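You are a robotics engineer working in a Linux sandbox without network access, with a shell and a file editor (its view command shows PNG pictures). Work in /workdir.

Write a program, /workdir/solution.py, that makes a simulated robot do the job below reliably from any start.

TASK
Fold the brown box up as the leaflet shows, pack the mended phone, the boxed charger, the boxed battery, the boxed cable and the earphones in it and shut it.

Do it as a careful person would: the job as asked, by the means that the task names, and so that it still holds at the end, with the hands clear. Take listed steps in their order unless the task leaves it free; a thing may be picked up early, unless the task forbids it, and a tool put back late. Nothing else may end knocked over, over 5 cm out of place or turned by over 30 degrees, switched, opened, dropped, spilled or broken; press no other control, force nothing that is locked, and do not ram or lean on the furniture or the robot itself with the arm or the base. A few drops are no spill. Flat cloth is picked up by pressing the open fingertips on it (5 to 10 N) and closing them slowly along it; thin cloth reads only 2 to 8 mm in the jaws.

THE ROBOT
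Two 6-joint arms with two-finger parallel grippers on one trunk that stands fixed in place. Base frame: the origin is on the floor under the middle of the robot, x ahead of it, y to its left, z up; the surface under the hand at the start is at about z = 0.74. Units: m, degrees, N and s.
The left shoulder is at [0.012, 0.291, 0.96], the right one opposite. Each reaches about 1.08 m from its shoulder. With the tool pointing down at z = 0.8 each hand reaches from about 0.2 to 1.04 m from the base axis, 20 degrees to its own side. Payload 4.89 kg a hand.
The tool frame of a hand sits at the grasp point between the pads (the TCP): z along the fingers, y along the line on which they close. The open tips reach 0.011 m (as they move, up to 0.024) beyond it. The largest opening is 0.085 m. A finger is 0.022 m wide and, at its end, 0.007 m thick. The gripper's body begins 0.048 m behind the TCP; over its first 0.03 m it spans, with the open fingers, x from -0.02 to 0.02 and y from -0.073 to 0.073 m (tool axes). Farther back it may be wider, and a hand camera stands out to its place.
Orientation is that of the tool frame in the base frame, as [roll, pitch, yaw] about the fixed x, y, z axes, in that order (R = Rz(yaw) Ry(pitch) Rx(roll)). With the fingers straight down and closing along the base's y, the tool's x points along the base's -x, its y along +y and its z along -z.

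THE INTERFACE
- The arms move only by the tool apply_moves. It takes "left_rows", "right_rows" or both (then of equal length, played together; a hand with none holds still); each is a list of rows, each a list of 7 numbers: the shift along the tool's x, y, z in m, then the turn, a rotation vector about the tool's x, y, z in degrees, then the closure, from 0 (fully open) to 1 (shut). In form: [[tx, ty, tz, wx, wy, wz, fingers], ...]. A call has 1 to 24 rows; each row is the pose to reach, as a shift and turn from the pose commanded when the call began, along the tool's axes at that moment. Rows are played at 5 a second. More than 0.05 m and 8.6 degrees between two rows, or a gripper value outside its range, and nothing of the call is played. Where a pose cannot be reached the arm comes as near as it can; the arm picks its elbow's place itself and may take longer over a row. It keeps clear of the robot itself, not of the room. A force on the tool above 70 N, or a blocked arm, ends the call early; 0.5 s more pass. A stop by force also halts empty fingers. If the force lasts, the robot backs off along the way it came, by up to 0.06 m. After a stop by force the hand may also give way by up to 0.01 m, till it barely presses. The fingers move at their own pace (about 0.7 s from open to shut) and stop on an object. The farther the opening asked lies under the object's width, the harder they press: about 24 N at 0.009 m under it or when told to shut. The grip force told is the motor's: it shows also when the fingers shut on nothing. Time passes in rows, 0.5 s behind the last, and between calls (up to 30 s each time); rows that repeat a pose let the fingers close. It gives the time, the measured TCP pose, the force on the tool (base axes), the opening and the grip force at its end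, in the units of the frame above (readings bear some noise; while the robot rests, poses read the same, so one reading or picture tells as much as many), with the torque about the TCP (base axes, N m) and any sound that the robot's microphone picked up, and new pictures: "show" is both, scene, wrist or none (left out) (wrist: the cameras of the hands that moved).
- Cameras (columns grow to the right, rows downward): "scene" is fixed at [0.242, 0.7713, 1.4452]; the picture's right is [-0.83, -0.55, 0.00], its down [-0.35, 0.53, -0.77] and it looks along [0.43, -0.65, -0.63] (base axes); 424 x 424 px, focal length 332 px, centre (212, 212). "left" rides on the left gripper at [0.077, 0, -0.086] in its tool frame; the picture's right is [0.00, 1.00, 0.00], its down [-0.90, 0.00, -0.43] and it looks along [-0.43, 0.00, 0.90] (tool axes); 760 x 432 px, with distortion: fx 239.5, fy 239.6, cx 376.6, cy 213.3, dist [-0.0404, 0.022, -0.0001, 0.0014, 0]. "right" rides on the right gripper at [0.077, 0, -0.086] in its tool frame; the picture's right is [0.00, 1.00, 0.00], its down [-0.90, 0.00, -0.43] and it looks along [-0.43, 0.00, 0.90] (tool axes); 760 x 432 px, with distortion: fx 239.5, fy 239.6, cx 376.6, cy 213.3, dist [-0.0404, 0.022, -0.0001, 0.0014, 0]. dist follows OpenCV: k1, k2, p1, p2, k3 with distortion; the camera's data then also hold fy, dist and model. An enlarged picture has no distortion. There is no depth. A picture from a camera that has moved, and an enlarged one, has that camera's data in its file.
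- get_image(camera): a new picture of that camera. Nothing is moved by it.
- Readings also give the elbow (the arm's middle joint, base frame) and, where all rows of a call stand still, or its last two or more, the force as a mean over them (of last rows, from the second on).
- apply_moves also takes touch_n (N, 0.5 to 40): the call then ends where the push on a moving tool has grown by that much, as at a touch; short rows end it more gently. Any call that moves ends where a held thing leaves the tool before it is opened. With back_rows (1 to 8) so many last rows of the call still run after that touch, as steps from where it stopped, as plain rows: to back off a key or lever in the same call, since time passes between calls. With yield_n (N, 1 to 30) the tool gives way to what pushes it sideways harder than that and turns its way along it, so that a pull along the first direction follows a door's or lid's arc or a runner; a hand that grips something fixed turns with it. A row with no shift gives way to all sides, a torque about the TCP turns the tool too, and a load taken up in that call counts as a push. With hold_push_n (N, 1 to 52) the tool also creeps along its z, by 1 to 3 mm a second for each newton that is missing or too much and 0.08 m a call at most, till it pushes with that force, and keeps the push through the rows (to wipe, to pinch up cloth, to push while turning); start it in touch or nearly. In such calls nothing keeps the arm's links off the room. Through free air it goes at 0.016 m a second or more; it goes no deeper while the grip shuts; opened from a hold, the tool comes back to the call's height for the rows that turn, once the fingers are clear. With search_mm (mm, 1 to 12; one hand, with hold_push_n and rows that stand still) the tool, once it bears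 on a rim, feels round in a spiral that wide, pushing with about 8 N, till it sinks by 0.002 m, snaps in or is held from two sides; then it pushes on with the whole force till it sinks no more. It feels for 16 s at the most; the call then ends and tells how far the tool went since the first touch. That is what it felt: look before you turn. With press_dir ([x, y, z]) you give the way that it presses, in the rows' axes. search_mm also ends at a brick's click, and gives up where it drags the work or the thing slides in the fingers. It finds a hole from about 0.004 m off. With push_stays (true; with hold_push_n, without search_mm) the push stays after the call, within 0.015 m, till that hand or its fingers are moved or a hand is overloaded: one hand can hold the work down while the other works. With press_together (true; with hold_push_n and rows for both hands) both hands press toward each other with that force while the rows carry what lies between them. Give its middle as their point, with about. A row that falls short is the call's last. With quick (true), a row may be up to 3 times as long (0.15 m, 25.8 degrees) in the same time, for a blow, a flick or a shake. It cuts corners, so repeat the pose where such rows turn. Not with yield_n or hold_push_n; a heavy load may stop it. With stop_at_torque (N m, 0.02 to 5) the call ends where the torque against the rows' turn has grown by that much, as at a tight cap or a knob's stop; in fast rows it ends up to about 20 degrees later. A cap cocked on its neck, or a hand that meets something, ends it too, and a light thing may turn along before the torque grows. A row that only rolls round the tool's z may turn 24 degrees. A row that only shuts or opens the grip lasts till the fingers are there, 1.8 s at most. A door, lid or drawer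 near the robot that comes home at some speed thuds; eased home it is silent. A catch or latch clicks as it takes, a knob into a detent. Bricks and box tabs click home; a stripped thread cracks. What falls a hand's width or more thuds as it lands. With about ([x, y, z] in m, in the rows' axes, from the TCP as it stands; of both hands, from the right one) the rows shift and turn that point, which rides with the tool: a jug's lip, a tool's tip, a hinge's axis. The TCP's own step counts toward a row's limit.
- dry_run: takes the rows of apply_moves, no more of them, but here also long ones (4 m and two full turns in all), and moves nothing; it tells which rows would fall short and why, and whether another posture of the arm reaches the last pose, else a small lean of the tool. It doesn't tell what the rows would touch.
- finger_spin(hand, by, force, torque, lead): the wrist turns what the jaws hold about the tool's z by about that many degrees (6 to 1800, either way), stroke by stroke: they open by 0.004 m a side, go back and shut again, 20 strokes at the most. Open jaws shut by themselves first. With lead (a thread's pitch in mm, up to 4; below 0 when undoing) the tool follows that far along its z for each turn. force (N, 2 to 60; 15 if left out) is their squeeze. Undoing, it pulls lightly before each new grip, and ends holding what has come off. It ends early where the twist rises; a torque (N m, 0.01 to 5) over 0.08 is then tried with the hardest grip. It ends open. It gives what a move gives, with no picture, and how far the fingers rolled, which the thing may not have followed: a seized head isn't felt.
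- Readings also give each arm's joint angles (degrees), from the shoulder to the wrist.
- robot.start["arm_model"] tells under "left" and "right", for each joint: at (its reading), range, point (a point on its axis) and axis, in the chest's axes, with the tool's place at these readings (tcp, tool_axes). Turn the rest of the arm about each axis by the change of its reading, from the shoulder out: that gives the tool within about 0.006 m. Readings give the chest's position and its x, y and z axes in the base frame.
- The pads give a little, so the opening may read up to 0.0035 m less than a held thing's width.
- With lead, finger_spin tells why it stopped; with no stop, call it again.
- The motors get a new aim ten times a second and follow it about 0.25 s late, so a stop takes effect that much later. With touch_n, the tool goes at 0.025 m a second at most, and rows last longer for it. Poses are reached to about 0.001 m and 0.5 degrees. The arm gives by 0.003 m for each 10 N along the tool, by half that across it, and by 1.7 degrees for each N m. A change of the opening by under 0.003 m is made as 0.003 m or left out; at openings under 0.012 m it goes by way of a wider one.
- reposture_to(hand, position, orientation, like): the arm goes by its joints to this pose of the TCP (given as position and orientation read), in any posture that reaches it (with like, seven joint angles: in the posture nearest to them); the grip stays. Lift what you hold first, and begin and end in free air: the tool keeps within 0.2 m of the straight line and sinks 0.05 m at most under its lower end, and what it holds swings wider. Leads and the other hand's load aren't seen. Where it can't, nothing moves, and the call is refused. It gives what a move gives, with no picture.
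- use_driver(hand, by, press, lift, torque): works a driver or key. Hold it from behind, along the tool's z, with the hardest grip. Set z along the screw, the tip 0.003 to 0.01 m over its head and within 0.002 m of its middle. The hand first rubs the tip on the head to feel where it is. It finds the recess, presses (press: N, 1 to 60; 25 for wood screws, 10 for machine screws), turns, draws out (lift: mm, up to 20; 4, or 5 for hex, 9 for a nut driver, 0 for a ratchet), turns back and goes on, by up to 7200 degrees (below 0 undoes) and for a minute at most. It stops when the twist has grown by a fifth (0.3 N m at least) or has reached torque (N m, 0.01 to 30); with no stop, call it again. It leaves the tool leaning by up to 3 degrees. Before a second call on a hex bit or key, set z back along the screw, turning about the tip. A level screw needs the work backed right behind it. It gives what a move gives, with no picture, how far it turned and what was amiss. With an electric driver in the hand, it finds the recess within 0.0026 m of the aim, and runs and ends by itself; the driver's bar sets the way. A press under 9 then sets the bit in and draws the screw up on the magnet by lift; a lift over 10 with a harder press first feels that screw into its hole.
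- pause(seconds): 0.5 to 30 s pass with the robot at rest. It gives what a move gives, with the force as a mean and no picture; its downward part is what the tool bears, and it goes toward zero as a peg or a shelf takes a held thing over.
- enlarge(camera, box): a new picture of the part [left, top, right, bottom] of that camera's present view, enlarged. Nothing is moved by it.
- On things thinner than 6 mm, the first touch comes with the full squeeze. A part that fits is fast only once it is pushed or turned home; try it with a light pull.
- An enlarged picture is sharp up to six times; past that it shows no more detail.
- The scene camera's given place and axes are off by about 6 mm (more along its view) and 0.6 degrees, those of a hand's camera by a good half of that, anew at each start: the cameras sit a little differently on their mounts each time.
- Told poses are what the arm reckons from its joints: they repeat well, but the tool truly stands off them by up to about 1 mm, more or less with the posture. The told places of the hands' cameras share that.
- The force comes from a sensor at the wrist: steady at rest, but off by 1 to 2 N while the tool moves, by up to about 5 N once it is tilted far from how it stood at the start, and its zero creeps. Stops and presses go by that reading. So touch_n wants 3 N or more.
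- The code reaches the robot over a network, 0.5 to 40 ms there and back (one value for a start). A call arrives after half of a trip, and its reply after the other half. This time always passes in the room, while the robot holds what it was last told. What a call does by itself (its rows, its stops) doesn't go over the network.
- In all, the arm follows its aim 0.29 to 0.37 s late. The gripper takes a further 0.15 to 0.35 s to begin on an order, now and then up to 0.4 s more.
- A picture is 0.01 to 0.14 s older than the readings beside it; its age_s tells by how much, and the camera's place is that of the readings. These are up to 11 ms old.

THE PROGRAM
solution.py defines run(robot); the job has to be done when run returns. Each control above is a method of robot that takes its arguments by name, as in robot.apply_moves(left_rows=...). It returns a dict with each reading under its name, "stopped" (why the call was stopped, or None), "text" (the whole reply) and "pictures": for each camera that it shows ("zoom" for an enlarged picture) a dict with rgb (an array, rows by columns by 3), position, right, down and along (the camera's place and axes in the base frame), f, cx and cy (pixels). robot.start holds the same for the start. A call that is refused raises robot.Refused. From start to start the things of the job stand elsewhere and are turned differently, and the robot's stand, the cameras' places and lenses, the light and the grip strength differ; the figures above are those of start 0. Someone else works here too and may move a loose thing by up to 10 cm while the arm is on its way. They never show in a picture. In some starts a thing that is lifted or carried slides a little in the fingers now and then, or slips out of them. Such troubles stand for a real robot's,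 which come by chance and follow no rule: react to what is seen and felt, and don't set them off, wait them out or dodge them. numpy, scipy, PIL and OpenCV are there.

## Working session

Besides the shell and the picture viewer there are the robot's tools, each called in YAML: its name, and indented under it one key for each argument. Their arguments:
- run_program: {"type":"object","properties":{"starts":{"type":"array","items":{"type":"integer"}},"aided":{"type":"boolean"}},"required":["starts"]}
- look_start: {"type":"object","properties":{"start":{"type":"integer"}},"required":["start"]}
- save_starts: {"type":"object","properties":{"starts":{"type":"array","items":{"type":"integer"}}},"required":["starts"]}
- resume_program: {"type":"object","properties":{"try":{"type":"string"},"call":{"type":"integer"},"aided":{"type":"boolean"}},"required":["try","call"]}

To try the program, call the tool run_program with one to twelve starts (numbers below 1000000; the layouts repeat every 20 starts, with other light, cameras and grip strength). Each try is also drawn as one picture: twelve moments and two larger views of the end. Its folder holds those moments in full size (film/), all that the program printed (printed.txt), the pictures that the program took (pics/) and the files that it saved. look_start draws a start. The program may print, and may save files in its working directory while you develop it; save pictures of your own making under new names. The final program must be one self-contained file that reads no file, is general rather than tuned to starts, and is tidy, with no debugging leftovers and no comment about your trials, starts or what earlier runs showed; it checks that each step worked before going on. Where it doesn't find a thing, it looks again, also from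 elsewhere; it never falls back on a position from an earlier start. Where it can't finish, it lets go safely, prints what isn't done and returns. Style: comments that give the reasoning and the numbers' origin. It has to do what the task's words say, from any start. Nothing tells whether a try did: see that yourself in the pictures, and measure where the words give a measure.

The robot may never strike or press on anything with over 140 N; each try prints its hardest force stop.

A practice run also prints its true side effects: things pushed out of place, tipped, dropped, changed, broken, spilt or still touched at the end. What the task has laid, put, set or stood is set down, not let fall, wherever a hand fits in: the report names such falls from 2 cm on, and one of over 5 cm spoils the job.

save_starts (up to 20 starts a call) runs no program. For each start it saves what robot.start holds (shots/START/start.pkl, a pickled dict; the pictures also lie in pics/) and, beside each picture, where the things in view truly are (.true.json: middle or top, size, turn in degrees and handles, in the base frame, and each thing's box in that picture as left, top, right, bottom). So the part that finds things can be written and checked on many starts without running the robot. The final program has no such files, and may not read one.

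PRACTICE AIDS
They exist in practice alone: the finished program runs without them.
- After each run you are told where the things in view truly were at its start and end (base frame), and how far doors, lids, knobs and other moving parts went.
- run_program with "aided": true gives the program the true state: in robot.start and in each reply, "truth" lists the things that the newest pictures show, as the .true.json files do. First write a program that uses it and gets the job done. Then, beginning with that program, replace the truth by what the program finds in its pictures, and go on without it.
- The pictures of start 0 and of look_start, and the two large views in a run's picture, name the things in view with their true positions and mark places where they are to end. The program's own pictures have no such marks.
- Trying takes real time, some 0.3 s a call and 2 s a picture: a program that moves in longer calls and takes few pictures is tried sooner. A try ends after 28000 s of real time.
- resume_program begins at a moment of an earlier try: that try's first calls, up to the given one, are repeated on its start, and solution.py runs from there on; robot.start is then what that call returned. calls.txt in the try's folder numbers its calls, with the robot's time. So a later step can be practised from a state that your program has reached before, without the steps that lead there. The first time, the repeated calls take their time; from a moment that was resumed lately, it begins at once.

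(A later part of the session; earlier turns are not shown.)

```bash
cd /workdir; cat src/k_job.py src/z_run.py
```

```text
# ---------------------------------------------------------------------------------------------- the job

class Job:
    """Looks, plans, acts and checks, step by step."""

    def __init__(self, robot):
        self.rig = Rig(robot)
        self.planner = Planner(self.rig.arms, Bench())
        self.box = Box.flat(0.6, 0, 0)   # only the middle of the first search
        self.pinned = None               # the hand that pins the box down, and how
        self.seen_by = None              # the hand whose camera has seen the box since it was pinned
        self.stages = leaflet()          # the steps that are still to be made
        self.things = {}                 # where each thing was last seen

    # ---- getting about

    def way(self, hand, goal, load=None):
        return self.planner.route(hand, self.rig.at[hand], goal, self.rig.balls(OTHER[hand]), self.box, load)

    def travel(self, hand, goal, load=None):
        path = self.way(hand, goal, load)
        if path is None:
            raise Failed(f'there is no free way for the {hand} hand')
        self.rig.move(hand, *path, rest=1)

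    def park(self, hand):
        if self.pinned and self.pinned[0] == hand:
            self.rise(hand)
        rest = self.planner.rest(hand, self.box)
        if np.linalg.norm(rest.p - self.rig.at[hand].p) > 0.08:
            self.travel(hand, rest)

    def rise(self, hand):
        """Let go of whatever card the hand has and go straight up until the fingertips are over the walls."""
        rig = self.rig
        if self.pinned and self.pinned[0] == hand:
            self.pinned = None
        elif 0.5 < rig.width(hand) < 20 and rig.at[hand].w < rig.width(hand):
            rig.grip(hand, 32)
        low = TABLE + 0.105 - rig.at[hand].p[2]
        if low > 0:
            rig.play({hand: [raised(rig.at[hand], low)]}, 0.015, rest=1)

    def look(self, hand, eye, target, points, roll=None, views=()):
        """A picture of the points from near eye, but not from where the given views were taken."""
        rig = self.rig
        rolling = (rig.arms[hand].roll(*rig.at[hand][:2]), 1500) if roll is None else (roll, 150)
        for pose in self.planner.viewpoints(hand, rig.balls(OTHER[hand]), self.box, eye, target, points, *rolling,
                                            [view.place[0] for view in views])[:12]:
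            path = self.way(hand, pose)
            if path and not rig.play({hand: path}, rest=1):
                return rig.view(hand)
        raise Failed(f'the {hand} hand finds no place to look from')

    # ---- the first look round

    def find_blank(self):
        """Search the start pictures for the blank, then new ones from wherever the hands can look."""
        rig = self.rig
        views = [rig.view(camera, picture) for camera, picture in rig.robot.start['pictures'].items()]
        for hand, way in ((None, 0), ('left', 30), ('right', -30), ('left', -10), ('right', 10)):
            if hand:
                target = rig.arms[hand].base * [1, 1, 0] + 0.6 * heading(way) + Z * TABLE
                views += [self.look(hand, target - 0.25 * heading(way) + 0.4 * Z, target, target[None])]
                self.park(hand)
                views += [rig.view('scene')]
            guesses = search_box(views, self.box, 0.6, range(0, 360, 5))
            box, _ = max((fit_box(views, guess) for guess in guesses), key=lambda fit: fit[1])
            box, share = fit_box(views, box, calibrate=True)
            if share > 0.6:
                self.box = box
                return views
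        raise Failed('the flat box was not found')

    def locate(self, views, box, creases=()):
        """The box fitted to the views; if it is not where it was, it is searched for in a hand's breadth round it."""
        fits = [fit_box(views, box, creases)]
        if fits[0][1] < 0.7:
            fits += [fit_box(views, guess, creases)
                     for guess in search_box(views, box, 0.16, box['yaw'] + np.arange(-45, 46, 5))]
        return max(fits, key=lambda fit: fit[1])

    def box_has_moved(self, views):
        """Take the box's new place if these views show it more than their own error of 1 cm from the old."""
        box, share = self.locate(views, self.box)
        if share < 0.6 or moved(box, self.box) < 0.01:
            return False
        self.things.update({name: thing._replace(foot=box.world(self.box.local(thing.foot)),
                                                 yaw=thing.yaw + box['yaw'] - self.box['yaw'])
                            for name, thing in self.things.items() if thing.packed(self.box)})
        self.box = box
        return True

    def calibrate(self, hand):
        """Find the error of a hand camera's mount: turned about, it shifts the blank the other way."""
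        for _ in range(3):
            middle, rim = self.box.world([50, 0, 0]), self.box.rim()
            home = unit((self.rig.arms[hand].base - middle) * [1, 1, 0])
            views = [self.look(hand, middle + back * home + height * Z, middle, rim, roll)
                     for back, height, roll in ((0.16, 0.33, 0), (0.03, 0.29, 110), (0.03, 0.29, -110))]
            self.box = self.locate(views[-1:], self.box)[0]
            for _ in range(2):
                self.box = fit_box(views, self.box, calibrate=True)[0]
            # Had the blank been moved between the pictures, each would put it somewhere else.
            singles = [fit_box([view], self.box) for view in views]
            if all(share > 0.6 and moved(box, self.box) < 0.002 for box, share in singles):
                return views
            self.rig.mounts[hand] = np.zeros(6)
        raise Failed(f'the pictures of the {hand} camera do not agree')

    def look_beyond(self, hand, bearing):
        """Two pictures 4 cm apart of what stands behind or beside the blank; shut fingers hide less of it."""
        middle = self.box.world([50, 0, 0])
        home = unit((self.rig.arms[hand].base - middle) * [1, 1, 0])
        eye, back = middle + 0.18 * home + 0.33 * Z, turn(Z, bearing) @ home
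        pair = []
        for shift in np.outer((-0.02, 0.02), np.cross(Z, back)):
            self.travel(hand, aimed(eye + shift, eye + shift - 0.38 * back - 0.33 * Z, back)._replace(w=0.0))
            self.rig.wait(1)
            pair.append(self.rig.view(hand))
        return pair

    def survey(self):
        """Find the blank, set the hand cameras right on it, and map what the arms have to keep clear of."""
        views = self.find_blank()
        pairs = [self.look_beyond('left', bearing) for bearing in (0, 45)]
        views += [pair[0] for pair in pairs] + self.calibrate('left')
        self.park('left')
        self.planner.room = Room(views, pairs, self.box)
        anchors = self.calibrate('right')
        mat = self.planner.room.mat
        views += anchors
        views += [self.look('right', (mat.mean(0) + self.box.world([0, 0, 0])) / 2 + 0.36 * Z, mat.mean(0), mat)]
        self.park('right')
        views.append(self.rig.view('scene'))
        fit_box(anchors + views[-1:], self.box, calibrate=True)
        self.planner.room = Room(views, pairs, self.box)

    # ---- folding

    def inspect(self, hand, step, before=None):
        """Look where the box lies. After a try at the step, with the box as it was before, read its creases too.

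        One silhouette fits a panel at more than one angle, so the creases take two viewpoints.
        """
        creases = step.creases if before else []
        wanted = np.isin(RIM_PANEL, [list(PANELS).index(name) for name in step.creases])
        points = np.vstack([self.box.rim()[::4], self.box.rim()[wanted], self.box.but(step.result).rim()[wanted]])
        for up in (0, 70, 150):
            views, box = [], self.box
            for aside in ([-60, -40], [60, 40]) if before else ([-up, 0],):
                views.append(self.look(hand, box.world(np.add(step.eye, [*aside, up])), box.world(step.focus),
                                       points, views=views))
            box, share = self.locate(views, box, creases)
            if before:
                starts = [{name: state[name] for name in creases}
                          for state in (self.box, before, step.result, *step.mishaps)]
                box, share = self.locate(views, read_creases(views, box.but(starts[0]), creases, starts), creases)
            if share > 0.6:
                self.box = box
                return
        raise Failed('the box is not to be seen')

    def pin(self, hand, pin):
        """Press a fingertip on the box. 30 N holds it against the edge preloads, which are up to 16 N."""
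        rig = self.rig
        self.travel(hand, pinning(self.box, pin, 75))
        rig.touch(hand, pinning(self.box, pin, 14), 5, 0.005) or rig.touch(hand, pinning(self.box, pin, -3))
        if rig.measured(hand).p[2] > pinning(self.box, pin, 14).p[2]:
            raise Failed('the finger that was to hold the box came down on something else')
        rig.push(hand, -Z, 30, 12)
        self.pinned = hand, pin

    def attempt(self, step, plan):
        """One try at a step: pin the box, have the working hand look for itself, and go."""
        hand, other = plan.hand, OTHER[plan.hand]
        if not (self.pinned and self.pinned[0] == other and self.pinned[1] is plan.pin):
            self.park(hand)
            if self.pinned:
                self.rise(other)
            self.pin(other, plan.pin)
            self.seen_by = None
        if self.seen_by != hand:
            before = self.box
            self.inspect(hand, step)
            if moved(before, self.box) > 0.008:
                raise Failed('the box has been moved')
        self.travel(hand, step.keys(self.box, plan.variant)[0])
        step.do(self, hand, plan.variant)

    def make(self, todo, later):
        """Make the steps of a stage, the one with most room first, each until a picture shows it done."""
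        tries = 0
        while todo:
            plans = [(self.planner.plan(step, self.box, self.pinned), step) for step in todo]
            plan, step = max(plans, key=lambda entry: entry[0].score if entry[0] else -1)
            tries += 1
            if tries > 5:
                raise Failed(f'the {step.name} would not fold')
            if plan is None or (plan.score < 0.004 and tries == 1):
                self.relocate(todo, later)
                continue
            before = self.box
            try:
                self.attempt(step, plan)
            except Failed as trouble:
                print(f'{step.name}: {trouble}')
                for hand in HANDS:
                    self.rise(hand)
                self.park(OTHER[plan.hand])
            self.inspect(plan.hand, step, before)
            self.seen_by = plan.hand
            if step.done(self.box):
                todo.remove(step)
                tries = 0

    def relocate(self, steps, later):
        """Slide the box to where there is room for these steps, and if possible for the later ones too."""
        rig = self.rig
        for hand in HANDS:
            self.park(hand)
        found = self.planner.relocation(self.box, steps + later, 0.12) or self.planner.relocation(self.box, steps, 0.5)
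        if found is None:
            return
        hand, poses, by_side = found[1:]
        self.travel(hand, raised(poses[0], 0.06)._replace(w=40.0 if by_side else OPEN))
        if by_side:
            if rig.touch(hand, poses[0]._replace(w=40.0), 5, 0.005):
                self.rise(hand)
            else:
                rig.grip(hand, 0)
                rig.play({hand: poses[1:]}, 0.008, rest=2)
                self.box = found[0]
                rig.grip(hand, 40)
        else:
            rig.touch(hand, raised(poses[0], -0.008), 4, 0.004)
            start = rig.at[hand]
            rig.play({hand: [start]}, rest=5, hold_push_n=12)
            start = rig.at[hand]
            rig.play({hand: [pose._replace(p=pose.p + Z * (start.p - pose.p)[2]) for pose in poses[1:]]},
                     0.005, rest=3, hold_push_n=12)
            self.box = found[0]
        self.rise(hand)
        self.inspect(hand, steps[0])
        self.seen_by = hand

    def fold(self):
        while self.stages:
            self.make(self.stages[0], [step for steps in self.stages[1:] for step in steps] + [Shut()])
            del self.stages[0]
        # Where both hands can shut the box, either can also pack it; and it is best moved while it is empty.
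        if not self.planner.workable(Shut(), self.box):
            self.relocate([Shut()], [])

    # ---- packing

    def spot(self, view, near, reach, names, least=CLEARLY):
        """Note where these things lie if the view shows them near a point; returns the names of those that it does."""
        finder = Finder(view, self.box, self.planner.room)
        found = [finder.find(name, near, reach) for name in names]
        found = {thing.name: thing for thing, gain in found if gain > least}
        self.things.update(found)
        return list(found)

    def overlook(self, target, reach, height):
        """A picture of the bench round a point, by the hand that is nearer or else by the other."""
        ring = np.array([target + reach * heading(way) for way in range(0, 360, 30)] + [target])
        for hand in sorted(HANDS, key=lambda hand: np.linalg.norm(self.rig.arms[hand].base - target)):
            try:
                self.park(OTHER[hand])
                return self.look(hand, target + Z * height, target, ring)
            except Failed as trouble:
                print(trouble)
        return self.rig.view('scene')

    def search(self, name):
        """Look for a thing, and note the others on the way: where it was, on the mat, in the tray, and all round."""
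        mat, tray = self.planner.room.mat.mean(0), self.box.world([0, 0, 0])
        places = [self.things[name].foot] if name in self.things else []
        places += [mat, tray, (mat + tray) / 2] + [mat + 0.16 * heading(way) for way in (45, 225, 135, 315)]
        faint = []
        for place, height in zip(places, itertools.cycle((0.27, 0.32))):
            view = self.overlook(place, 0.13, height)
            if np.linalg.norm(place - tray) < 0.1:
                self.box_has_moved([view])
            if name in self.spot(view, place, 0.24, KINDS):
                return
            faint.append(Finder(view, self.box, self.planner.room).find(name, place, 0.24))
        # Chance patterns differ from view to view, so the faint finding that most views agree on is taken.
        faint = [(thing, gain) for thing, gain in faint if gain > FAINTLY]
        support = [sum(gain for other, gain in faint if np.linalg.norm(other.foot - thing.foot) < 0.01) for thing, _ in faint]
        if not faint or max(support) < 2 * FAINTLY:
            raise Failed(f'the {name} was not found')
        self.things[name] = faint[np.argmax(support)][0]

    def plan_transfer(self, name, held=None):
        waiting = {hand: self.rig.arms[hand].hull([self.planner.rest(hand, self.box)])[0][0] for hand in HANDS}
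        others = [thing for thing in self.things.values() if thing.name != name]
        plan = self.planner.transfer(self.things[name], others, self.box, waiting, held)
        if plan is None:
            raise Failed('no hand has room for it')
        return plan

    def make_room(self, name):
        """If a thing has come to lie close beside the box or under its lid, slide the box away from it."""
        thing = self.things[name]
        if thing.foot[2] != TABLE + CARD / 1000 and np.linalg.norm((self.box.rim() - thing.foot)[:, :2], axis=1).min() < 0.09:
            self.planner.room.keep_clear(thing.foot, 0.09)
            self.relocate([Shut()], [])

    def holds(self, name, plan):
        """The pads give, so a held thing reads up to 3.5 mm narrow; a carton gives a little more."""
        return -7 < self.rig.width(plan.hand) - self.things[name].size[plan.hold[0]] < 3

    def pick(self, name, plan):
        """Take a last look from just over the thing, since it may have been moved, then grip it and lift it."""
        rig, hand, seen = self.rig, plan.hand, self.things[name]
        self.park(OTHER[hand])
        self.travel(hand, raised(seen.gripped(plan.hold, plan.spare, plan.tilt), CARRY))
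        if not self.spot(rig.view(hand), seen.foot, 0.04, [name], FAINTLY if seen.foot[2] == TABLE else CLEARLY):
            raise Failed('it is no longer where it was')
        thing = self.things[name]
        if np.linalg.norm(thing.corners() - seen.corners(), axis=1).max() > 0.015:
            raise Failed('it lies differently from how it was seen')
        pose = thing.gripped(plan.hold, plan.spare, plan.tilt)
        rig.move(hand, raised(pose, 0.045), step=0.015)
        if rig.touch(hand, raised(pose, 0.006), 4, 0.004) or rig.touch(hand, pose, 4) and rig.measured(hand).p[2] > pose.p[2] + 0.005:
            raise Failed('the fingers came down on something')
        # Cartons get the least squeeze that the jaws have; the phone is heavier and can take more.
        rig.grip(hand, thing.size[plan.hold[0]] - (9 if thing.size[0] > 100 else 5))
        if not self.holds(name, plan):
            raise Failed('the fingers did not close on it as they should')
        rig.move(hand, raised(rig.at[hand], 0.015), step=0.004, rest=2)
        rig.move(hand, raised(pose, CARRY)._replace(w=rig.at[hand].w), step=0.012)
        if not self.holds(name, plan):
            raise Failed('it slipped out')

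    def set_down(self, hand, pose, allowed):
        """Lower the held thing until it touches, and let go if that is within allowed (m) over the pose."""
        rig = self.rig
        closed = pose._replace(w=rig.at[hand].w)
        touched = rig.touch(hand, raised(closed, 0.009), 3, 0.004) or rig.touch(hand, raised(closed, -0.009), 3)
        high = rig.measured(hand).p[2] - pose.p[2]
        if touched and high < allowed:
            rig.grip(hand, pose.w)
        rig.move(hand, raised(rig.at[hand], CARRY - high), step=0.012, rest=1)
        return touched and high < allowed

    def place(self, name, plan):
        rig, hand, thing = self.rig, plan.hand, self.things[name]
        grip = thing.gripped(plan.hold, 0)
        load = (thing.sole() - grip.p) @ grip.R
        for allowed in (0.008, 0.008, 0.016, 0.016):
            self.travel(hand, raised(thing.put(self.box, plan.slot).gripped(plan.hold, 0), CARRY)._replace(w=rig.at[hand].w), load)
            if not self.holds(name, plan):
                raise Failed('it slipped out')
            # The box is loose as well, so the hand looks at it once more before it goes in.
            if self.box_has_moved([rig.view(hand), rig.view('scene')]):
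                plan = self.plan_transfer(name, (hand, plan.hold))
                continue
            goal = thing.put(self.box, plan.slot)
            if self.set_down(hand, goal.gripped(plan.hold, 8), allowed):
                self.things[name] = goal
                return goal
        raise Failed('it would not go down into the tray')

    def put_back(self, name, plan):
        """After a failure: set the thing down where it came from if it is still held, and open the hand."""
        rig, hand = self.rig, plan.hand
        home = self.things[name].gripped(plan.hold, plan.spare, plan.tilt)
        if self.holds(name, plan) and rig.at[hand].w < rig.width(hand):
            self.rise(hand)
            self.travel(hand, raised(home, CARRY)._replace(w=rig.at[hand].w))
            self.set_down(hand, home, CARRY)
        if rig.at[hand].p[2] < TABLE + 0.06:
            rig.grip(hand, min(max(rig.width(hand) + 8, rig.at[hand].w), OPEN))
        self.rise(hand)

    def bring(self, name):
        """Pack one thing. Whatever goes wrong, it is looked for again and taken from where it then lies."""
        for attempt in range(7):
            if attempt or name not in self.things:
                self.search(name)
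            plan = None
            try:
                plan = self.plan_transfer(name)
                self.pick(name, plan)
                goal = self.place(name, plan)
                if self.spot(self.rig.view(plan.hand), goal.foot, 0.03, [name]) and self.things[name].packed(self.box):
                    return
                self.search(name)
                if self.things[name].packed(self.box):
                    return
            except Failed as trouble:
                print(f'{name}: {trouble}')
                if plan:
                    self.put_back(name, plan)
                elif attempt:
                    self.make_room(name)
                    break
        raise Failed(f'the {name} could not be packed')

    def unpacked(self):
        """The things that two pictures of the tray do not show lying well inside it."""
        tray, names = self.box.world([0, 0, 0]), list(KINDS)
        for aside in ([-30, 0, 0], [-50, 50, 0]):
            view = self.overlook(self.box.world(aside), 0.13, 0.3)
            self.box_has_moved([view])
            seen = self.spot(view, tray, 0.14, names)
            names = [name for name in names if name not in seen or not self.things[name].packed(self.box)]
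            if not names:
                break
        return names

    def pack(self):
        names = list(KINDS)
        for _ in range(3):
            for name in names:
                try:
                    self.bring(name)
                except Failed as trouble:
                    print(trouble)
            names = self.unpacked()
            if not names:
                return
        raise Failed('not in the box: ' + ', '.join(names))

    # ---- shutting

    def shut(self):
        rig, step = self.rig, Shut()
        for tries in itertools.count():
            hand, R = self.planner.pressing(step, self.box)
            self.park(OTHER[hand])
            self.inspect(hand, step, self.box)
            if step.done(self.box):
                return
            if tries == 6:
                raise Failed('the lid does not stay shut')
            try:
                if self.box['lid'] > 55:
                    first = self.box['lid'] - 14
                    self.travel(hand, step.press(self.box, R, first))
                    rig.play({hand: [step.press(self.box, R, lid) for lid in np.linspace(first, 91.5, 12)[1:]]},
                             rest=2, touch_n=15)
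                    rig.wait(7)
                    self.rise(hand)
                    self.box = self.box.but(step.result)
                    continue
                self.park(hand)
                plan = self.planner.plan(step, self.box)
                if plan is None:
                    self.relocate([step], [])
                    continue
                for hand, pose in step.keys(self.box, plan.variant)[0].items():
                    self.travel(hand, pose)
                step.carry(self, plan.variant)
            except Failed as trouble:
                print(f'lid: {trouble}')

    def withdraw(self):
        """Both hands let go of the card and go to their waiting places."""
        for action, hand in itertools.product((self.rise, self.park), HANDS):
            try:
                action(hand)
            except Failed as trouble:
                print(trouble)


def run(robot):
    job = Job(robot)
    todo = [('finding the box', job.survey), ('folding it', job.fold), ('packing it', job.pack), ('shutting it', job.shut)]
    setbacks = 0
    while todo and setbacks < 3:
        try:
            todo[0][1]()
            del todo[0]
        except Failed as trouble:
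            print(f'{todo[0][0]}: {trouble}')
            setbacks += 1
        job.withdraw()
    print('Not done: ' + ', '.join(name for name, _ in todo) if todo else 'The box is folded, packed and shut.')
```

```bash
cd /workdir; cat src/e_room.py src/f_things.py; nproc; free -g | head -2
```

```text
# ---------------------------------------------------------------------------------------------- seeing the room

MAT = np.array([0.218, 0.278])   # the mat that the things lie on, m
MAT_TOP = TABLE + 0.006


def tall_points(first, second):
    """Points of whatever stands well above the bench (leaflet, tools), from two views that differ by a shift."""
    grey = [cv2.normalize(np.log(view.light), None, 0, 255, cv2.NORM_MINMAX, cv2.CV_8U) for view in (first, second)]
    a = cv2.goodFeaturesToTrack(grey[0], 900, 0.01, 5, mask=1 - cv2.dilate(first.hidden, np.ones((9, 9), np.uint8)))
    if a is None:
        return np.zeros((0, 3))
    eyes = first.place[0], second.place[0]
    guess = second.project(eyes[0] + 0.5 * first.rays(a[:, 0])).astype(np.float32)[:, None]
    flow = dict(winSize=(15, 15), maxLevel=3, flags=cv2.OPTFLOW_USE_INITIAL_FLOW)
    b, there, _ = cv2.calcOpticalFlowPyrLK(grey[0], grey[1], a, guess.copy(), **flow)
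    again, back, _ = cv2.calcOpticalFlowPyrLK(grey[1], grey[0], b, b - guess + a, **flow)
    a, b = a[:, 0], b[:, 0]
    one, two = first.rays(a), second.rays(b)
    normal = np.cross(one, two)
    depth = (np.cross(eyes[1] - eyes[0], two) * normal).sum(1) / ((normal ** 2).sum(1) + 1e-12)
    points = eyes[0] + depth[:, None] * one
    keep = ((there & back)[:, 0] > 0) & (np.linalg.norm(again[:, 0] - a, axis=1) < 0.5)
    keep &= np.linalg.norm(second.project(points) - b, axis=1) < 0.7
    keep &= np.isfinite(second.read(second.light, b)) & (depth > 0.2) & (depth < 0.9)
    return points[keep & (points[:, 2] > TABLE + 0.045)]


class Bench:
    """The room as far as it is known before the first look round: a bare bench."""

    def gap(self, balls, clutter=True):
        """For each pose's hull the narrowest gap to the room."""
        return (balls[..., 2] - TABLE - Arm.RADII)[..., Arm.ALL_BUT_TIPS].min(-1)


class Room(Bench):
    """The bench's front edge, the wall at its end, the mat and all that stands about."""

    def __init__(self, views, pairs, box):
        self.grid = grid = Grid(box.world([60, 0, 0]), 0.95, 0.004)
        self.spots = grid.points()
        light = np.array([view.from_above(np.log(view.light), grid) for view in views])
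        self.front = self.find_front(light, box)
        depth = self.depth(self.spots)
        bench = (depth > 0.015) & (depth < 0.72)
        far = np.linalg.norm(self.spots - box.world([68, 0, 0]), axis=-1)

        def common(layers, percentile):
            """What most views see in each cell, each taken against its own reading of the bare bench."""
            near = [layer[bench & (far < 0.6) & np.isfinite(layer)] for layer in layers]
            return self.agreed(np.array([layer - np.percentile(values, percentile)
                                         for layer, values in zip(layers, near) if len(values)]), 0.5)

        light = common(light, 50)
        brown = common([view.from_above(view.brown, grid) for view in views], 30)
        self.mat = self.find_mat((light < -0.6) & bench)
        self.wall = self.find_wall(light, brown, bench, box)

        # Flat clutter: the mat, and beyond the blank whatever is brown (the tools' leather tray).
        clutter = cv2.morphologyEx(((brown > 0.25) & bench & (far > 0.4)).astype(np.uint8),
                                   cv2.MORPH_OPEN, np.ones((5, 5), np.uint8))
        fill(clutter, grid.cells(self.mat))
        self.free = (ndimage.distance_transform_edt(1 - clutter) - ndimage.distance_transform_edt(clutter)) * grid.cell

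        points = np.vstack([tall_points(*pair) for pair in pairs])
        points = points[(self.depth(points) > 0) & (points @ self.wall[0] > self.wall[1] + 0.05)]
        if len(points):
            points = points[cKDTree(points).query_ball_point(points, 0.05, return_length=True) >= 4]
        # What is seen up there stands on something, and may go on above the picture: the leaflet is 0.35 m high.
        tops = np.where(points[:, 2] > TABLE + 0.12, TABLE + 0.36, points[:, 2] + 0.02)
        self.tall = cKDTree([[x, y, z] for (x, y, _), top in zip(points, tops) for z in np.arange(TABLE, top, 0.03)]
                            + [[0, 0, -1]])

    @staticmethod
    def agreed(layers, share):
        """Per cell the value that this share of the views that see it stay under."""
        rank = (share * np.maximum(np.isfinite(layers).sum(0) - 1, 0)).astype(int)
        return np.nan_to_num(np.take_along_axis(np.sort(layers, 0), rank[None], 0)[0])

    def find_front(self, light, box):
        """The normal and offset of the line with the most edge along it that passes between robot and blank."""
        # Only edges that lie in the bench's plane fall on the same cell from every viewpoint.
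        slopes = np.array([np.gradient(cv2.GaussianBlur(layer, (7, 7), 1.2))[::-1] for layer in light])
        edge = np.minimum(self.agreed(np.hypot(slopes[:, 0], slopes[:, 1]), 0.25) / 0.04, 1)
        blank = cv2.dilate(silhouette(box, self.grid.cells, edge.shape), np.ones((7, 7), np.uint8))
        use = (edge > 0.125) & (np.isfinite(light).sum(0) >= 2) & (blank == 0)
        across = unit(np.nansum(np.clip(slopes, -0.05, 0.05), 0)[:, use].T + 1e-9)
        offsets = np.arange(1000) * self.grid.cell - 2
        lines = []
        for normal in map(heading, np.arange(-75, 75.1, 0.5)):
            bins = np.round((self.spots[use] @ normal + 2) / self.grid.cell).astype(int)
            votes = ndimage.gaussian_filter1d(np.bincount(bins, (across @ normal[:2]) ** 8 * edge[use], 1000), 1)
            behind = box.world([0, 0, 0]) @ normal - offsets
            votes = (votes - ndimage.median_filter(votes, 21)) * ((offsets > 0.15) & (behind > 0.04) & (behind < 0.45))
            lines.append((votes.max(), normal, offsets[votes.argmax()]))
        return max(lines, key=lambda line: line[0])[1:]

    def find_wall(self, light, brown, bench, box):
        """The wall stands square to the front edge beyond the mat. Its foot is a dark line, and it is bluer."""
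        normal = np.cross(Z, self.front[0])
        normal *= np.sign(normal @ (box.world([0, 0, 0]) - self.mat.mean(0)))
        first = (self.mat @ normal).min() + 0.016
        bins = np.round((first - self.spots @ normal) / self.grid.cell).astype(int) * bench
        light, brown = (np.array([np.median(layer[bins == k]) if (bins == k).any() else 0 for k in range(1, 100)])
                        for layer in (light, brown))
        k = np.arange(6, 93)
        score = np.minimum(light[k - 6], light[k + 6]) - light[k] + 2 * (brown[k - 2] - brown[k + 2])
        return normal, first - (k[score.argmax()] + 1) * self.grid.cell

    def find_mat(self, dark):
        """The corners of the mat: the dark rectangle on the bench."""
        patch = Grid([0, 0], 0.22, self.grid.cell)
        found = []
        for angle in range(0, 180, 2):
            corners = np.array([[-1, -1, 0], [1, -1, 0], [1, 1, 0], [-1, 1, 0]]) * [*MAT / 2, 0] @ turn(Z, angle).T
            shape = np.zeros((patch.size, patch.size), np.float32)
            fill(shape, patch.cells(corners * 1.2), -1)
            fill(shape, patch.cells(corners))
            _, score, _, cell = cv2.minMaxLoc(cv2.matchTemplate(dark.astype(np.float32), shape, cv2.TM_CCORR))
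            found.append((score, corners + self.spots[cell[1] + patch.size // 2, cell[0] + patch.size // 2]))
        return max(found, key=lambda entry: entry[0])[1]

    def keep_clear(self, point, radius):
        self.free = np.minimum(self.free, np.linalg.norm((self.spots - point)[..., :2], axis=-1) - radius)

    def depth(self, points):
        """How far points lie in from the bench's front edge."""
        return points @ self.front[0] - self.front[1]

    def upright_gap(self, points):
        """The way to the wall or to anything tall. The wall is found to 1 cm; a sheet's margins bear no marks."""
        tall = self.tall.query(points, distance_upper_bound=0.2)[0]
        return np.minimum(points @ self.wall[0] - self.wall[1] - 0.008, np.minimum(tall, 0.2) - 0.03)

    def clutter_gap(self, points):
        """The way to the flat clutter, taken to be 3 cm high all over for the things that lie on it."""
        beside, above = self.grid.read(self.free, points), points[..., 2] - TABLE - 0.03
        return np.where(above > 0, np.hypot(np.maximum(beside, 0), above), beside)

    def gap(self, balls, clutter=True):
        gap = self.upright_gap(balls)
        if clutter:
            gap = np.minimum(gap, self.clutter_gap(balls))
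        return np.minimum((gap - Arm.RADII).min(-1), super().gap(balls))

    def box_gap(self, box):
        """By how much the box lies clear of everything, with the base wholly on the bench."""
        rim = box.rim()[::2]
        base = box.world([[u, v, 0] for u in (-83, 83) for v in (-113, 113)])
        return min(self.upright_gap(rim).min(), self.grid.read(self.free, rim).min(), self.depth(base).min() - 0.01)


# ---------------------------------------------------------------------------------------------- seeing the things

# Colours are measured against the bare bench: log(red / green), log(blue / green), and the least and the most of
# log(brightness), which runs from shade to full light.
BENCH, ON_MAT = (0, 0, -0.7, 0.1), (-0.02, 0.05, -1.6, -0.85)
BROWN, SHADED = (0.14, -0.2, -0.9, -0.1), (0.21, -0.3, -1.7, -0.7)
WHITE, DARK = (-0.02, 0.06, -0.1, 0.4), (0, 0.05, -1.7, -0.8)

# Size in mm, and the prints on top, each as its x and y spans (shares of the size) and its colour, painted in turn.
Kind = namedtuple('Kind', 'size flank prints')


def carton(size, colour, stripe):
    """A coloured carton with its name across the top and the brand in a stripe; lettering blurs to a mixed colour."""
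    red, blue, dim, bright = colour
    mixed = (0.55 * red, 0.55 * blue, -0.85, -0.25) if stripe is DARK else (0.3 * red, 0.3 * blue, -0.3, 0.3)
    name = (0.85 * red, 0.85 * blue, dim - 0.4, bright + 0.1)
    return Kind(size, (red, blue, dim - 0.7, bright - 0.15), [
        ((-0.5, 0.5), (-0.5, 0.5), colour), ((-0.42, 0.42), (-0.2, 0.05), name),
        ((-0.5, 0.5), (0.2, 0.5), stripe), ((-0.34, 0.34), (0.26, 0.43), mixed)])


KINDS = {   # in the task's order
    'mended phone': Kind((104, 43, 16), (-0.55, 0.63, -1.6, -0.5), [
        ((-0.5, 0.5), (-0.5, 0.5), (-0.55, 0.63, -1.0, -0.3)), ((0.05, 0.43), (-0.39, 0.39), (0, 0.05, -2, 0.5))]),
    'boxed charger': carton((56, 42, 24), (-0.06, -0.26, -0.25, 0.2), DARK),
    'boxed battery': carton((56, 40, 16), (0.38, -0.68, -0.55, -0.1), DARK),
    'boxed cable': carton((52, 38, 19), WHITE, DARK),
    'earphones': carton((44, 40, 19), (0.33, 0.55, -0.55, 0.0), WHITE),
}


class Thing(namedtuple('Thing', 'name foot yaw')):
    """One of the things to pack: the middle of its underside and the heading of its length."""

    @property
    def size(self):
        return np.array(KINDS[self.name].size)

    @property
    def axes(self):
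        return turn(Z, self.yaw)

    def world(self, points):
        return self.foot + np.asarray(points) @ self.axes.T / 1000

    def corners(self):
        return self.world(self.size * list(itertools.product((-0.5, 0.5), (-0.5, 0.5), (0, 1))))

    def distance(self, points):
        beyond = abs((points - self.foot) @ self.axes - Z * self.size / 2000) - self.size / 2000
        return np.linalg.norm(np.maximum(beyond, 0), axis=-1)

    def sole(self):
        """Points all over the underside."""
        return self.world(self.size * list(itertools.product(np.linspace(-0.5, 0.5, 7), np.linspace(-0.5, 0.5, 4), [0])))

    def gripped(self, hold, spare, tilt=0):
        """The hand round it, with spare mm between the pads and it.

        hold: the axis that the jaws close along and which way round, the tool's lean about that axis, and how
        high (mm) the pads' lowest corner stays over the ground. tilt leans the tool along that axis instead.
        """
        across, flip, slope, clear = hold
        jaws, w = flip * self.axes[:, across], self.size[across]
        R, corner = lean(jaws, tilt) @ lean(np.cross(Z, jaws), slope) @ upright(jaws), 11 * np.sin(np.radians(slope))
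        tip = Z * (clear + abs(corner) + abs(tilt) * 0.2) - np.cross(Z, jaws) * corner
        return Pose(self.foot + (tip - R[:, 2] * tip_length(w)) / 1000, R, w + spare)

    def put(self, box, slot):
        u, v, spin = slot
        return self._replace(foot=box.world([u, v, CARD]), yaw=box['yaw'] + spin)

    def packed(self, box):
        """Whether it lies in the tray, clear of where the flap and the wings come down."""
        u, v, _ = box.local(self.corners()).T
        return u.min() > -63 and u.max() < 77 and abs(v).max() < 102


class Finder:
    """Finds the things in one picture, each by sliding its coloured outline over the picture as seen from above."""

    def __init__(self, view, box, room):
        self.view, self.box, self.room = view, box, room
        logs = np.log(cv2.GaussianBlur(view.rgb.astype(np.float32), (0, 0), 0.7) + 6)
        card, mat = silhouette(box, view.project, view.light.shape), np.zeros(view.light.shape, np.uint8)
        fill(mat, view.project(room.mat + Z * (MAT_TOP - TABLE)))
        spots = room.spots[::2, ::2].reshape(-1, 3)
        spots = spots[(room.depth(spots) > 0.01) & (spots @ room.wall[0] > room.wall[1] + 0.01)]
        pixels = view.project(spots)
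        bare = np.flatnonzero(view.read((card | mat).astype(float), pixels) == 0)
        bare = bare[np.argsort(np.linalg.norm(spots[bare] - view.place[0], axis=1))[:2500]]
        samples = np.array([view.read(logs[..., k], pixels[bare]) for k in range(3)]).T
        if len(samples) < 30:
            raise Failed('the picture shows no bench to judge colours by')
        red, green, blue = (logs - np.median(samples[samples.sum(1) >= np.median(samples.sum(1))], 0)).transpose(2, 0, 1)
        self.reading = red - green, blue - green, (red + green + blue) / 3
        # What lies behind a thing is known but for a few pixels, which helps with the white carton above all.
        self.ground = np.min([np.where(cv2.dilate(where.astype(np.uint8), np.ones((9, 9), np.uint8)), self.unlike(colour, 0.75), 6)
                              for colour, where in ((BENCH, (card | mat) == 0), (ON_MAT, mat), (BROWN, card), (SHADED, card))], 0)

    def unlike(self, colour, spread=1.0):
        """Per pixel its squared distance from a colour, in units of that colour's spread, up to 6."""
        red, blue, light = self.reading
        hue = np.hypot(red - colour[0], blue - colour[1]) / (0.08 + 0.16 * np.hypot(*colour[:2])) / spread
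        return np.minimum(hue ** 2 + ((light - np.clip(light, *colour[2:])) / 0.15) ** 2, 6)

    def level(self, point):
        """The height of what a thing lies on there: tray, mat or bench."""
        if (abs(self.box.local(point)[:2]) < (82, 112)).all():
            return TABLE + CARD / 1000
        on_mat = cv2.pointPolygonTest(self.room.mat[:, :2].astype(np.float32), tuple(map(float, point[:2])), False) > 0
        return MAT_TOP if on_mat else TABLE

    def match(self, thing, maps, reach, cell, yaws):
        """The best place within reach (m), and its gain: by how much the thing fits its pixels better than ground."""
        kind, eye, top = KINDS[thing.name], self.view.place[0], thing.world(Z * thing.size)[2]
        half = thing.size[0] / 2000 + 0.025
        grid, stencil = Grid(thing.foot, reach + half, cell), Grid(thing.foot, half, cell)
        spots = grid.points(top)
        pixels = self.view.project(spots).astype(np.float32)
        on_bench = (self.room.depth(spots) > -0.02) & (spots @ self.room.wall[0] > self.room.wall[1])
        gains = [cv2.remap(gain, pixels, None, cv2.INTER_LINEAR) * on_bench for gain in maps]
        found = []
        for yaw in yaws:
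            turned = thing._replace(yaw=yaw)
            corners = turned.corners()
            cells = stencil.cells(eye + (corners - eye) * (top - eye[2]) / (corners[:, 2:] - eye[2]))
            painted = np.zeros((stencil.size, stencil.size), np.uint8)
            fill(painted, cv2.convexHull(cells.astype(np.float32))[:, 0])
            for k, ((x0, x1), (y0, y1), _) in enumerate(kind.prints):
                fill(painted, stencil.cells(turned.world(thing.size * [[x0, y0, 0], [x1, y0, 0], [x1, y1, 0], [x0, y1, 0]])), k + 2)
            score = sum(cv2.matchTemplate(gain, (painted == k + 1).astype(np.float32), cv2.TM_CCORR)
                        for k, gain in enumerate(gains))
            _, best, _, place = cv2.minMaxLoc(score)
            foot = np.array([*(grid.corner + cell * (np.array(place) + stencil.size // 2)), 0])
            found.append((best, best / (painted > 0).sum(), turned._replace(foot=foot + Z * self.level(foot))))
        return max(found, key=lambda entry: entry[0])[:0:-1]

    def find(self, name, near, reach):
        """The likeliest place of a thing within reach (m) of a point, and its gain."""
        kind = KINDS[name]
        maps = [(self.ground - self.unlike(colour)).astype(np.float32)
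                for colour in [kind.flank] + [colour for *_, colour in kind.prints]]
        near = np.array([*near[:2], self.level(near)])
        thing, _ = self.match(Thing(name, near, 0), maps, reach, 0.002, range(0, 360, 10))
        thing, _ = self.match(thing, maps, 0.016, 0.001, thing.yaw + np.r_[-8:9:4, 172:189:4])
        return self.match(thing, maps, 0.003, 0.0005, thing.yaw + np.arange(-3, 3.1, 1))


# A thing in full view gains 3 to 5 of the possible 6, and chance patterns up to 2. The white carton on the pale
# bench gains no more than those, so a faint finding has to do once nothing better is seen anywhere.
CLEARLY, FAINTLY = 2.4, 1.2


2
               total        used        free      shared  buff/cache   available
Mem:               3           0           3           0           0           3
```

```bash
cd /workdir; ls runs/069_start1; head -c 5000 runs/069_start1/printed.txt; cat dev/sheet.py
```

```text
calls.txt
film
film.png
log.pkl
pics
printed.txt
solution.py
state.pkl
finding the box #0
63 survey front [0.71 0.71] 0.536 wall -0.837 tall 1627 err=[1.6, -1.7],-0.2 
folding it #32
63 #32 right side by left score 30 pin (-35, 70) 25
   shift -1.225387738267785
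   held 12.946814279968644
117   after l err=[2.4, -0.6],0.2 rs=88/87 rfe=-36/-36 rbe=-38/-36
148 relocated [ 0. 18.] 0 cpu 3 err=[2.7, -0.4],0.2 
148 #64 left side by left score 25 pin (-35, 70) 25
   shift -4.814310417564233
   held 0.7549834435270749
left side: the left side slipped off the finger
214   after l err=[2.5, -0.1],0.2 ls=-0/0 lfe=1/0 lbe=-0/0
214 #89 left side by left score 25 pin (-35, 70) 25
   shift -5.992054658481444
   held 0.37416573867739406
left side: the left side slipped off the finger
283   after l err=[2.5, -0.1],0.2 ls=-0/0 lfe=0/0 lbe=-0/0
283 #114 left side by left score 25 pin (-35, 70) 25
   shift -8.122833337030276
   held 0.5
left side: the left side slipped off the finger
350   after l err=[2.8, 0.5],0.3 ls=-1/0 lfe=1/0 lbe=-0/0
350 #139 left side by left score 25 pin (-35, 70) 25
   shift -4.656986310491595
   held 0.22360679774997896
left side: the left side slipped off the finger
419   after l err=[2.7, 0.4],0.3 ls=-1/0 lfe=1/0 lbe=-0/0
folding it: the left side would not fold
folding it #165
426 #165 left side by left score 25 pin (-35, 70) 25
   shift -5.5954032488131995
   held 0.31622776601683794
left side: the left side slipped off the finger
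488   after l err=[2.6, 0.4],0.3 ls=-0/0 lfe=0/0 lbe=-0/0
488 #189 left side by left score 25 pin (-35, 70) 25
   shift -5.129956941160785
   held 0.4690415759823429
left side: the left side slipped off the finger
557   after l err=[2.3, 0.4],0.2 ls=-1/0 lfe=1/0 lbe=-0/0
557 #214 left side by left score 25 pin (-35, 70) 25
   shift -4.908396543657307
   held 0.42426406871192845
left side: the left side slipped off the finger
627   after l err=[2.7, 0.6],0.5 ls=2/2 lfe=1/0 lbe=0/0
627 #240 left side by left score 25 pin (-35, 70) 25
   shift -6.438015399666564
   held 36.27712778046244
691   after l err=[2.3, 0.1],0.4 ls=59/60 lfe=-1/0 lbe=0/0
691 #262 left side by left score 32 pin (-35, 70) 25
   held 36.06147528873438
719   after l err=[2.2, 0.9],0.4 ls=116/114 lfe=93/0 lbe=3/0
719 #272 left ears by left score 27 pin (-35, -40) 38
   stop 773.8 stopped in row 6 (left hand): the force on the tool passed its limit a
left ears: the left hand was stopped: stopped in row 6 (left hand): the force on the tool passed its limit at 70 N (the readings are from after the stop); the commanded pose is now the measured one
788   after l err=[2.1, 0.4],0.3 ls=62/62 lfe=-1/0 lbe=83/82
788 #299 left ears by left score 27 pin (-35, -40) 38
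848   after l err=[2.3, 0.4],0.3 ls=67/67 lfe=86/85 lbe=83/82
885 relocated [-23.  -1.] -29 cpu 1 err=[1.1, 1.1],0.5 
885 #332 right ears by left score 17 pin (0, 40) 38
961   after l err=[1.1, 1.6],0.4 rs=89/88 rfe=85/84 rbe=85/83
998 relocated [18. 21.] -20 cpu 3 err=[1.4, 1.6],0.2 
998 #370 front wall by left score 16 pin (0, -40) 25
   shift -4.6000839929892745
   held 52.63791409241062
1076   after l err=[0.4, 1.8],0.3 fw=40/41 wt=41/39 iw=3/4
1076 #397 front wall by left score 25 pin (0, -40) 25
   held 53.781595364957326
1107   after l err=[0.8, 2.2],0.1 fw=41/41 wt=38/41 iw=7/3
1107 #407 inner wall by left score 16 pin (0, -40) 25
   stop 1126.1 stopped in row 5 (left hand): the held thing left the tool; the comman
   stop 1128.3 stopped in row 9 (left hand): the force on the tool passed its limit a
inner wall: the left hand was stopped: stopped in row 9 (left hand): the force on the tool passed its limit at 75 N (the readings are from after the stop); the commanded pose is now the measured one
   stop 1129.9 stopped in row 3 (left hand): the held thing left the tool; the comman
1142   after l err=[0.6, 1.5],0.3 fw=39/41 wt=64/66 iw=5/1
1142 #423 inner wall by left score 10 pin (35, -40) 38
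   stop 1174.5 stopped in row 5 (left hand): the held thing left the tool; the comman
inner wall: the left hand was stopped: stopped in row 5 (left hand): the held thing left the tool; the commanded pose is now the measured one
1188   after l err=[0.1, 1.2],0.1 fw=39/41 wt=66/66 iw=3/1
1188 #441 inner wall by left score 10 pin (35, -40) 38
   stop 1232.2 stopped in row 4 (left hand): the force on the tool passed its limit a
inner wall: the left hand was stopped: stopped in row 4 (left hand): the force on the tool passed its limit at 70 N (the readings are from after the stop); the commanded pose is now the measured one
   stop 1233.7 stopped in row 2 (left hand): the held thing left the tool; the comman
1246   after l err=[0.5, 1.4],0.2 fw=40/41 wt=63/66 iw=5/1
1246 #463 inner wall by left score 4 pin (0, -40) 38
inner wall: the wall top was not under the finger
1304   after l err=[0.1, 0.3],0.7 fw=31/18 wt=57/87 iw=26/1 ls=90/54
1304 #489 inner wall by left score 4 pin (0, -40) 38
   stop 1340.4 stopped in row 5 (left hand): the held thing left the tool; the comman
inner wall: the wall top was not under the finger
1367   afexec(open('/workdir/dev/core.py').read())
import glob
L,arms=loadlog(glob.glob(f'runs/{sys.argv[1]}*')[0])
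if len(sys.argv)==2:
    print(' | '.join(f"{i} {e['t']:.0f} {e['camera'][0]} {e['by'][-1]}" for i,e in enumerate(L))); sys.exit()
ims=[]
for i in map(int,sys.argv[2:]):
    e=L[i]; im=e['view'].rgb.copy(); cv2.putText(im,f"{i} {e['t']} {e['camera']}",(5,20),0,0.6,(255,255,0),2); ims.append(im if im.shape[1]==760 else np.pad(im,((0,8),(0,336),(0,0))))
if len(ims)%2: ims.append(ims[0]*0)
Image.fromarray(np.vstack([np.hstack(ims[i:i+2]) for i in range(0,len(ims),2)])).save('pics/t.png')
```

```bash
cd /workdir; cat dev/core.py; python3 dev/sheet.py 069_start1 2>&1 | head -c 2500; echo; sed -n 64,92p runs/069_start1/calls.txt | cut -c1-220
```

```text
import os,glob,pickle,json,time,sys
from PIL import Image
for f in sorted(glob.glob('/workdir/src/[a-y]_*.py')): exec(compile(open(f).read(),f,'exec'))
np.set_printoptions(precision=4,suppress=True,linewidth=200)
def start(s): return pickle.load(open(f'/workdir/shots/{s}/start.pkl','rb'))
def truth(s):
    T={}
    for c in ['scene','left','right']:
        for t in json.load(open(f'/workdir/shots/{s}/pics/000_{c}.true.json'))['things']: T.setdefault(t['name'],t)
    return T
def truebox(T):
    b=T['brown box']; C=np.array(b['centre'][:2]); A=[];B=[]
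    for n,t in T.items():
        k={'left side':(0,111.5),'right side':(0,-111.5),'front wall':(-81.5,0),'back wall':(81.5,0)}.get(n[10:])
        if k and 'pivot' in t: A.append(k); B.append(t['pivot'][:2])
    A=np.array(A+[(0,0)])/1000; B=np.array(B+[C]); a=A-A.mean(0); c=B-B.mean(0)
    th=np.degrees(np.arctan2((a[:,0]*c[:,1]-a[:,1]*c[:,0]).sum(),(a*c).sum())) if len(A)>2 else b['yaw']+90
    C=B.mean(0)-turn(Z,th)[:2,:2]@A.mean(0)
    box=Box.flat(C[0],C[1],th)
    for n,t in T.items():
        k=n[10:].replace('lid wing','wing').replace('lid flap','flap')
        if 'now' in t and k in PANELS: box[k]=t['now']
    return box
def overlay(view,box,scale=1):
    im=view.rgb.copy(); im[view.hidden>0]//=2; im[...,2][view.hidden>0]+=60
    im=cv2.resize(im,None,fx=scale,fy=scale,interpolation=cv2.INTER_CUBIC)
    _,_,px,n=outline_points(view,box); off=find_edges(view,px,n,2)
    for p,o in zip(px,off): cv2.circle(im,tuple(np.round((p+.5)*scale-.5).astype(int)),1,(0,255,0) if abs(o)<1.2 else (255,0,0),-1)
    return im
def loadviews(path,s):
    D=pickle.load(open(path,'rb')); m={c:np.zeros(6) for c in('left','right','scene')}; S=start(s%20); arms={h:Arm(S,h) for h in HANDS}; V=[]
    for c,p,at in D:
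        v=View(p,c,m)
        for h in HANDS:
            sh=slice(0,16) if h==c else slice(None); v.hide(arms[h].hull([Pose(*at[h])])[0][0][sh],Arm.RADII[sh])
        V.append(v)
    return V
def err(b,tb): return np.round([(b['x']-tb['x'])*1000,(b['y']-tb['y'])*1000,wrap(b['yaw']-tb['yaw'])],1)
def loadlog(path):
    L=pickle.load(open(path+'/log.pkl','rb')); s=int(path.split('start')[1].split('_')[0])%20; S=start(s); arms={h:Arm(S,h) for h in HANDS}
    m={k:v.copy() for k,v in L[-1]['mounts'].items()}
    for e in L:
        p=dict(e['picture']); p['rgb']=cv2.imdecode(np.frombuffer(p['rgb'],np.uint8),-1); c=e['camera']; v=View(p,c,m)
        for h in HANDS:
            sh=slice(0,16) if h==c else slice(None); v.hide(arms[h].hull([Pose(*e['at'][h])])[0][0][sh],Arm.RADII[sh])
        e['view']=v; e['box']=Box(e['box'])
    return L,arms
class Fake:
    """kinematic stand-in for the robot: blank pictures, exact moves"""
TRUEROOM={0:(.39,-.59),2:(.43,-.62),3:(.336,-.59),4:(.336,-.71),5:(.44,-.60),6:(.29,-.68),8:(.34,-.68),9:(.336,-.70),10:(.385,-.655),11:(.44,-.64),12:(.43,-.62),13:(.435,-.56),14:(.335,-.65),15:(.385,-.62),16:(.488,-.56),17:(.39,-.62),18:(.488,-.59),19:(.34,-.55)}
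def roomof(path):
    L,arms=loadlog(path); n=[i for i,e in enumerate(L) if e['by'][-1]=='survey' and e['camera']=='scene'][-1]
    V=[e['view'] for e in L[:n+1]]; pair=[e['view'] for e in L if 'look_beyond' in e['by']]; V=[v for v in V if v not in pair[1::2]]
    return Room(V,list(zip(pair[::2],pair[1::2])),L[n]['box']),L[n]['box'],arms
def rough(s):
    S=start(s)
    class Rb: start=S
    rig=Rig(Rb); b=truebox(truth(s)); import os
    V=loadviews(f'runs/044_start{s}/survey.pkl',s) if os.path.exists(f'runs/044_start{s}') else [rig.view(c,S['pictures'][c]) for c in ('left','right','scene')]
    R=Room(V,[(V[0],V[0])],b)
    if s in TRUEROOM: R.front=(X,TRUEROOM[s][0]); R.wall=(Y,TRUEROOM[s][1])
    return R,b,rig.arms
def drawroom(R,V,boxes=(),scale=2):
    g=R.grid; im=np.dstack([R.agreed(np.array([v.from_above(v.rgb[...,k],g) for v in V]),0.5) for k in range(3)]).astype('u1')
    for n,d in (R.front,R.wall): im[abs(R.spots@n-d)<0.002]=(255,0,0)
    im[abs(R.free)<0.005]=(0,255,0)
    for p in R.tall.data[:-1]:
        c=np.round(g.cells(p)).astype(int)
        if (c>=0).all() and (c<g.size).all(): im[c[1],c[0]]=(255,0,255) if p[2]>TABLE+0.3 else (0,0,255)
    for b in boxes:
        for c in np.round(g.cells(b.rim())).astype(int): im[c[1],c[0]]=(255,255,0)
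    return cv2.resize(np.ascontiguousarray(im.transpose(1,0,2)[::-1,::-1][90:370,40:430]),None,fx=scale,fy=scale,interpolation=cv2.INTER_NEAREST)
0 0 s find_blank | 1 0 r find_blank | 2 0 l find_blank | 3 4 l look_beyond | 4 7 l look_beyond | 5 11 l look_beyond | 6 13 l look_beyond | 7 15 l look | 8 21 l look | 9 30 l look | 10 40 r look | 11 44 r look | 12 54 r look | 13 56 r look | 14 63 s survey | 15 81 l look | 16 114 l look | 17 117 l look | 18 148 l look | 19 169 l look | 20 212 l look | 21 214 l look | 22 237 l look | 23 280 l look | 24 283 l look | 25 305 l look | 26 348 l look | 27 350 l look | 28 373 l look | 29 417 l look | 30 419 l look | 31 443 l look | 32 486 l look | 33 488 l look | 34 512 l look | 35 555 l look | 36 557 l look | 37 580 l look | 38 625 l look | 39 627 l look | 40 650 l look | 41 686 l look | 42 691 l look | 43 716 l look | 44 719 l look | 45 747 l look | 46 748 l look | 47 786 l look | 48 788 l look | 49 812 l look | 50 844 l look | 51 848 l look | 52 885 l look | 53 910 l look | 54 958 l look | 55 961 l look | 56 998 l look | 57 1028 l look | 58 1073 l look | 59 1076 l look | 60 1105 l look | 61 1107 l look | 62 1140 l look | 63 1142 l look | 64 1162 l look | 65 1186 l look | 66 1188 l look | 67 1212 l look | 68 1244 l look | 69 1246 l look | 70 1266 l look | 71 1302 l look | 72 1304 l look | 73 1325 l look | 74 1359 l look | 75 1362 l look | 76 1365 l look | 77 1367 l look | 78 1388 l look | 79 1421 l look | 80 1423 l look | 81 1426 l look | 82 1428 l look | 83 1450 l look | 84 1483 l look | 85 1485 l look | 86 1507 l look | 87 1536 l look | 88 1538 l look | 89 1560 l look | 90 1590 l look | 91 1593 l look | 92 1615 l look | 93 1644 l look | 94 1646 l look

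64 147.6 s get_image
65 151.9 s apply_moves
66 156.5 s apply_moves
67 159.8 s apply_moves
68 161.3 s apply_moves
69 164.6 s apply_moves
70 168.7 s apply_moves
71 168.8 s get_image
72 173.5 s apply_moves
73 174.5 s apply_moves
74 176.7 s apply_moves
75 179.7 s apply_moves
76 184.4 s apply_moves
77 186.0 s apply_moves
78 187.2 s apply_moves
79 189.8 s apply_moves
80 194.5 s apply_moves
81 197.3 s pause
82 200.3 s apply_moves
83 201.6 s apply_moves
84 203.6 s apply_moves
85 208.2 s apply_moves
86 212.0 s apply_moves
87 212.0 s get_image
88 214.2 s apply_moves
89 214.2 s get_image
90 220.2 s apply_moves
91 224.8 s apply_moves
92 228.1 s apply_moves
```

```bash
cd /workdir; python3 dev/sheet.py 069_start1 18 19 20 21
```

```text
(no output)
```

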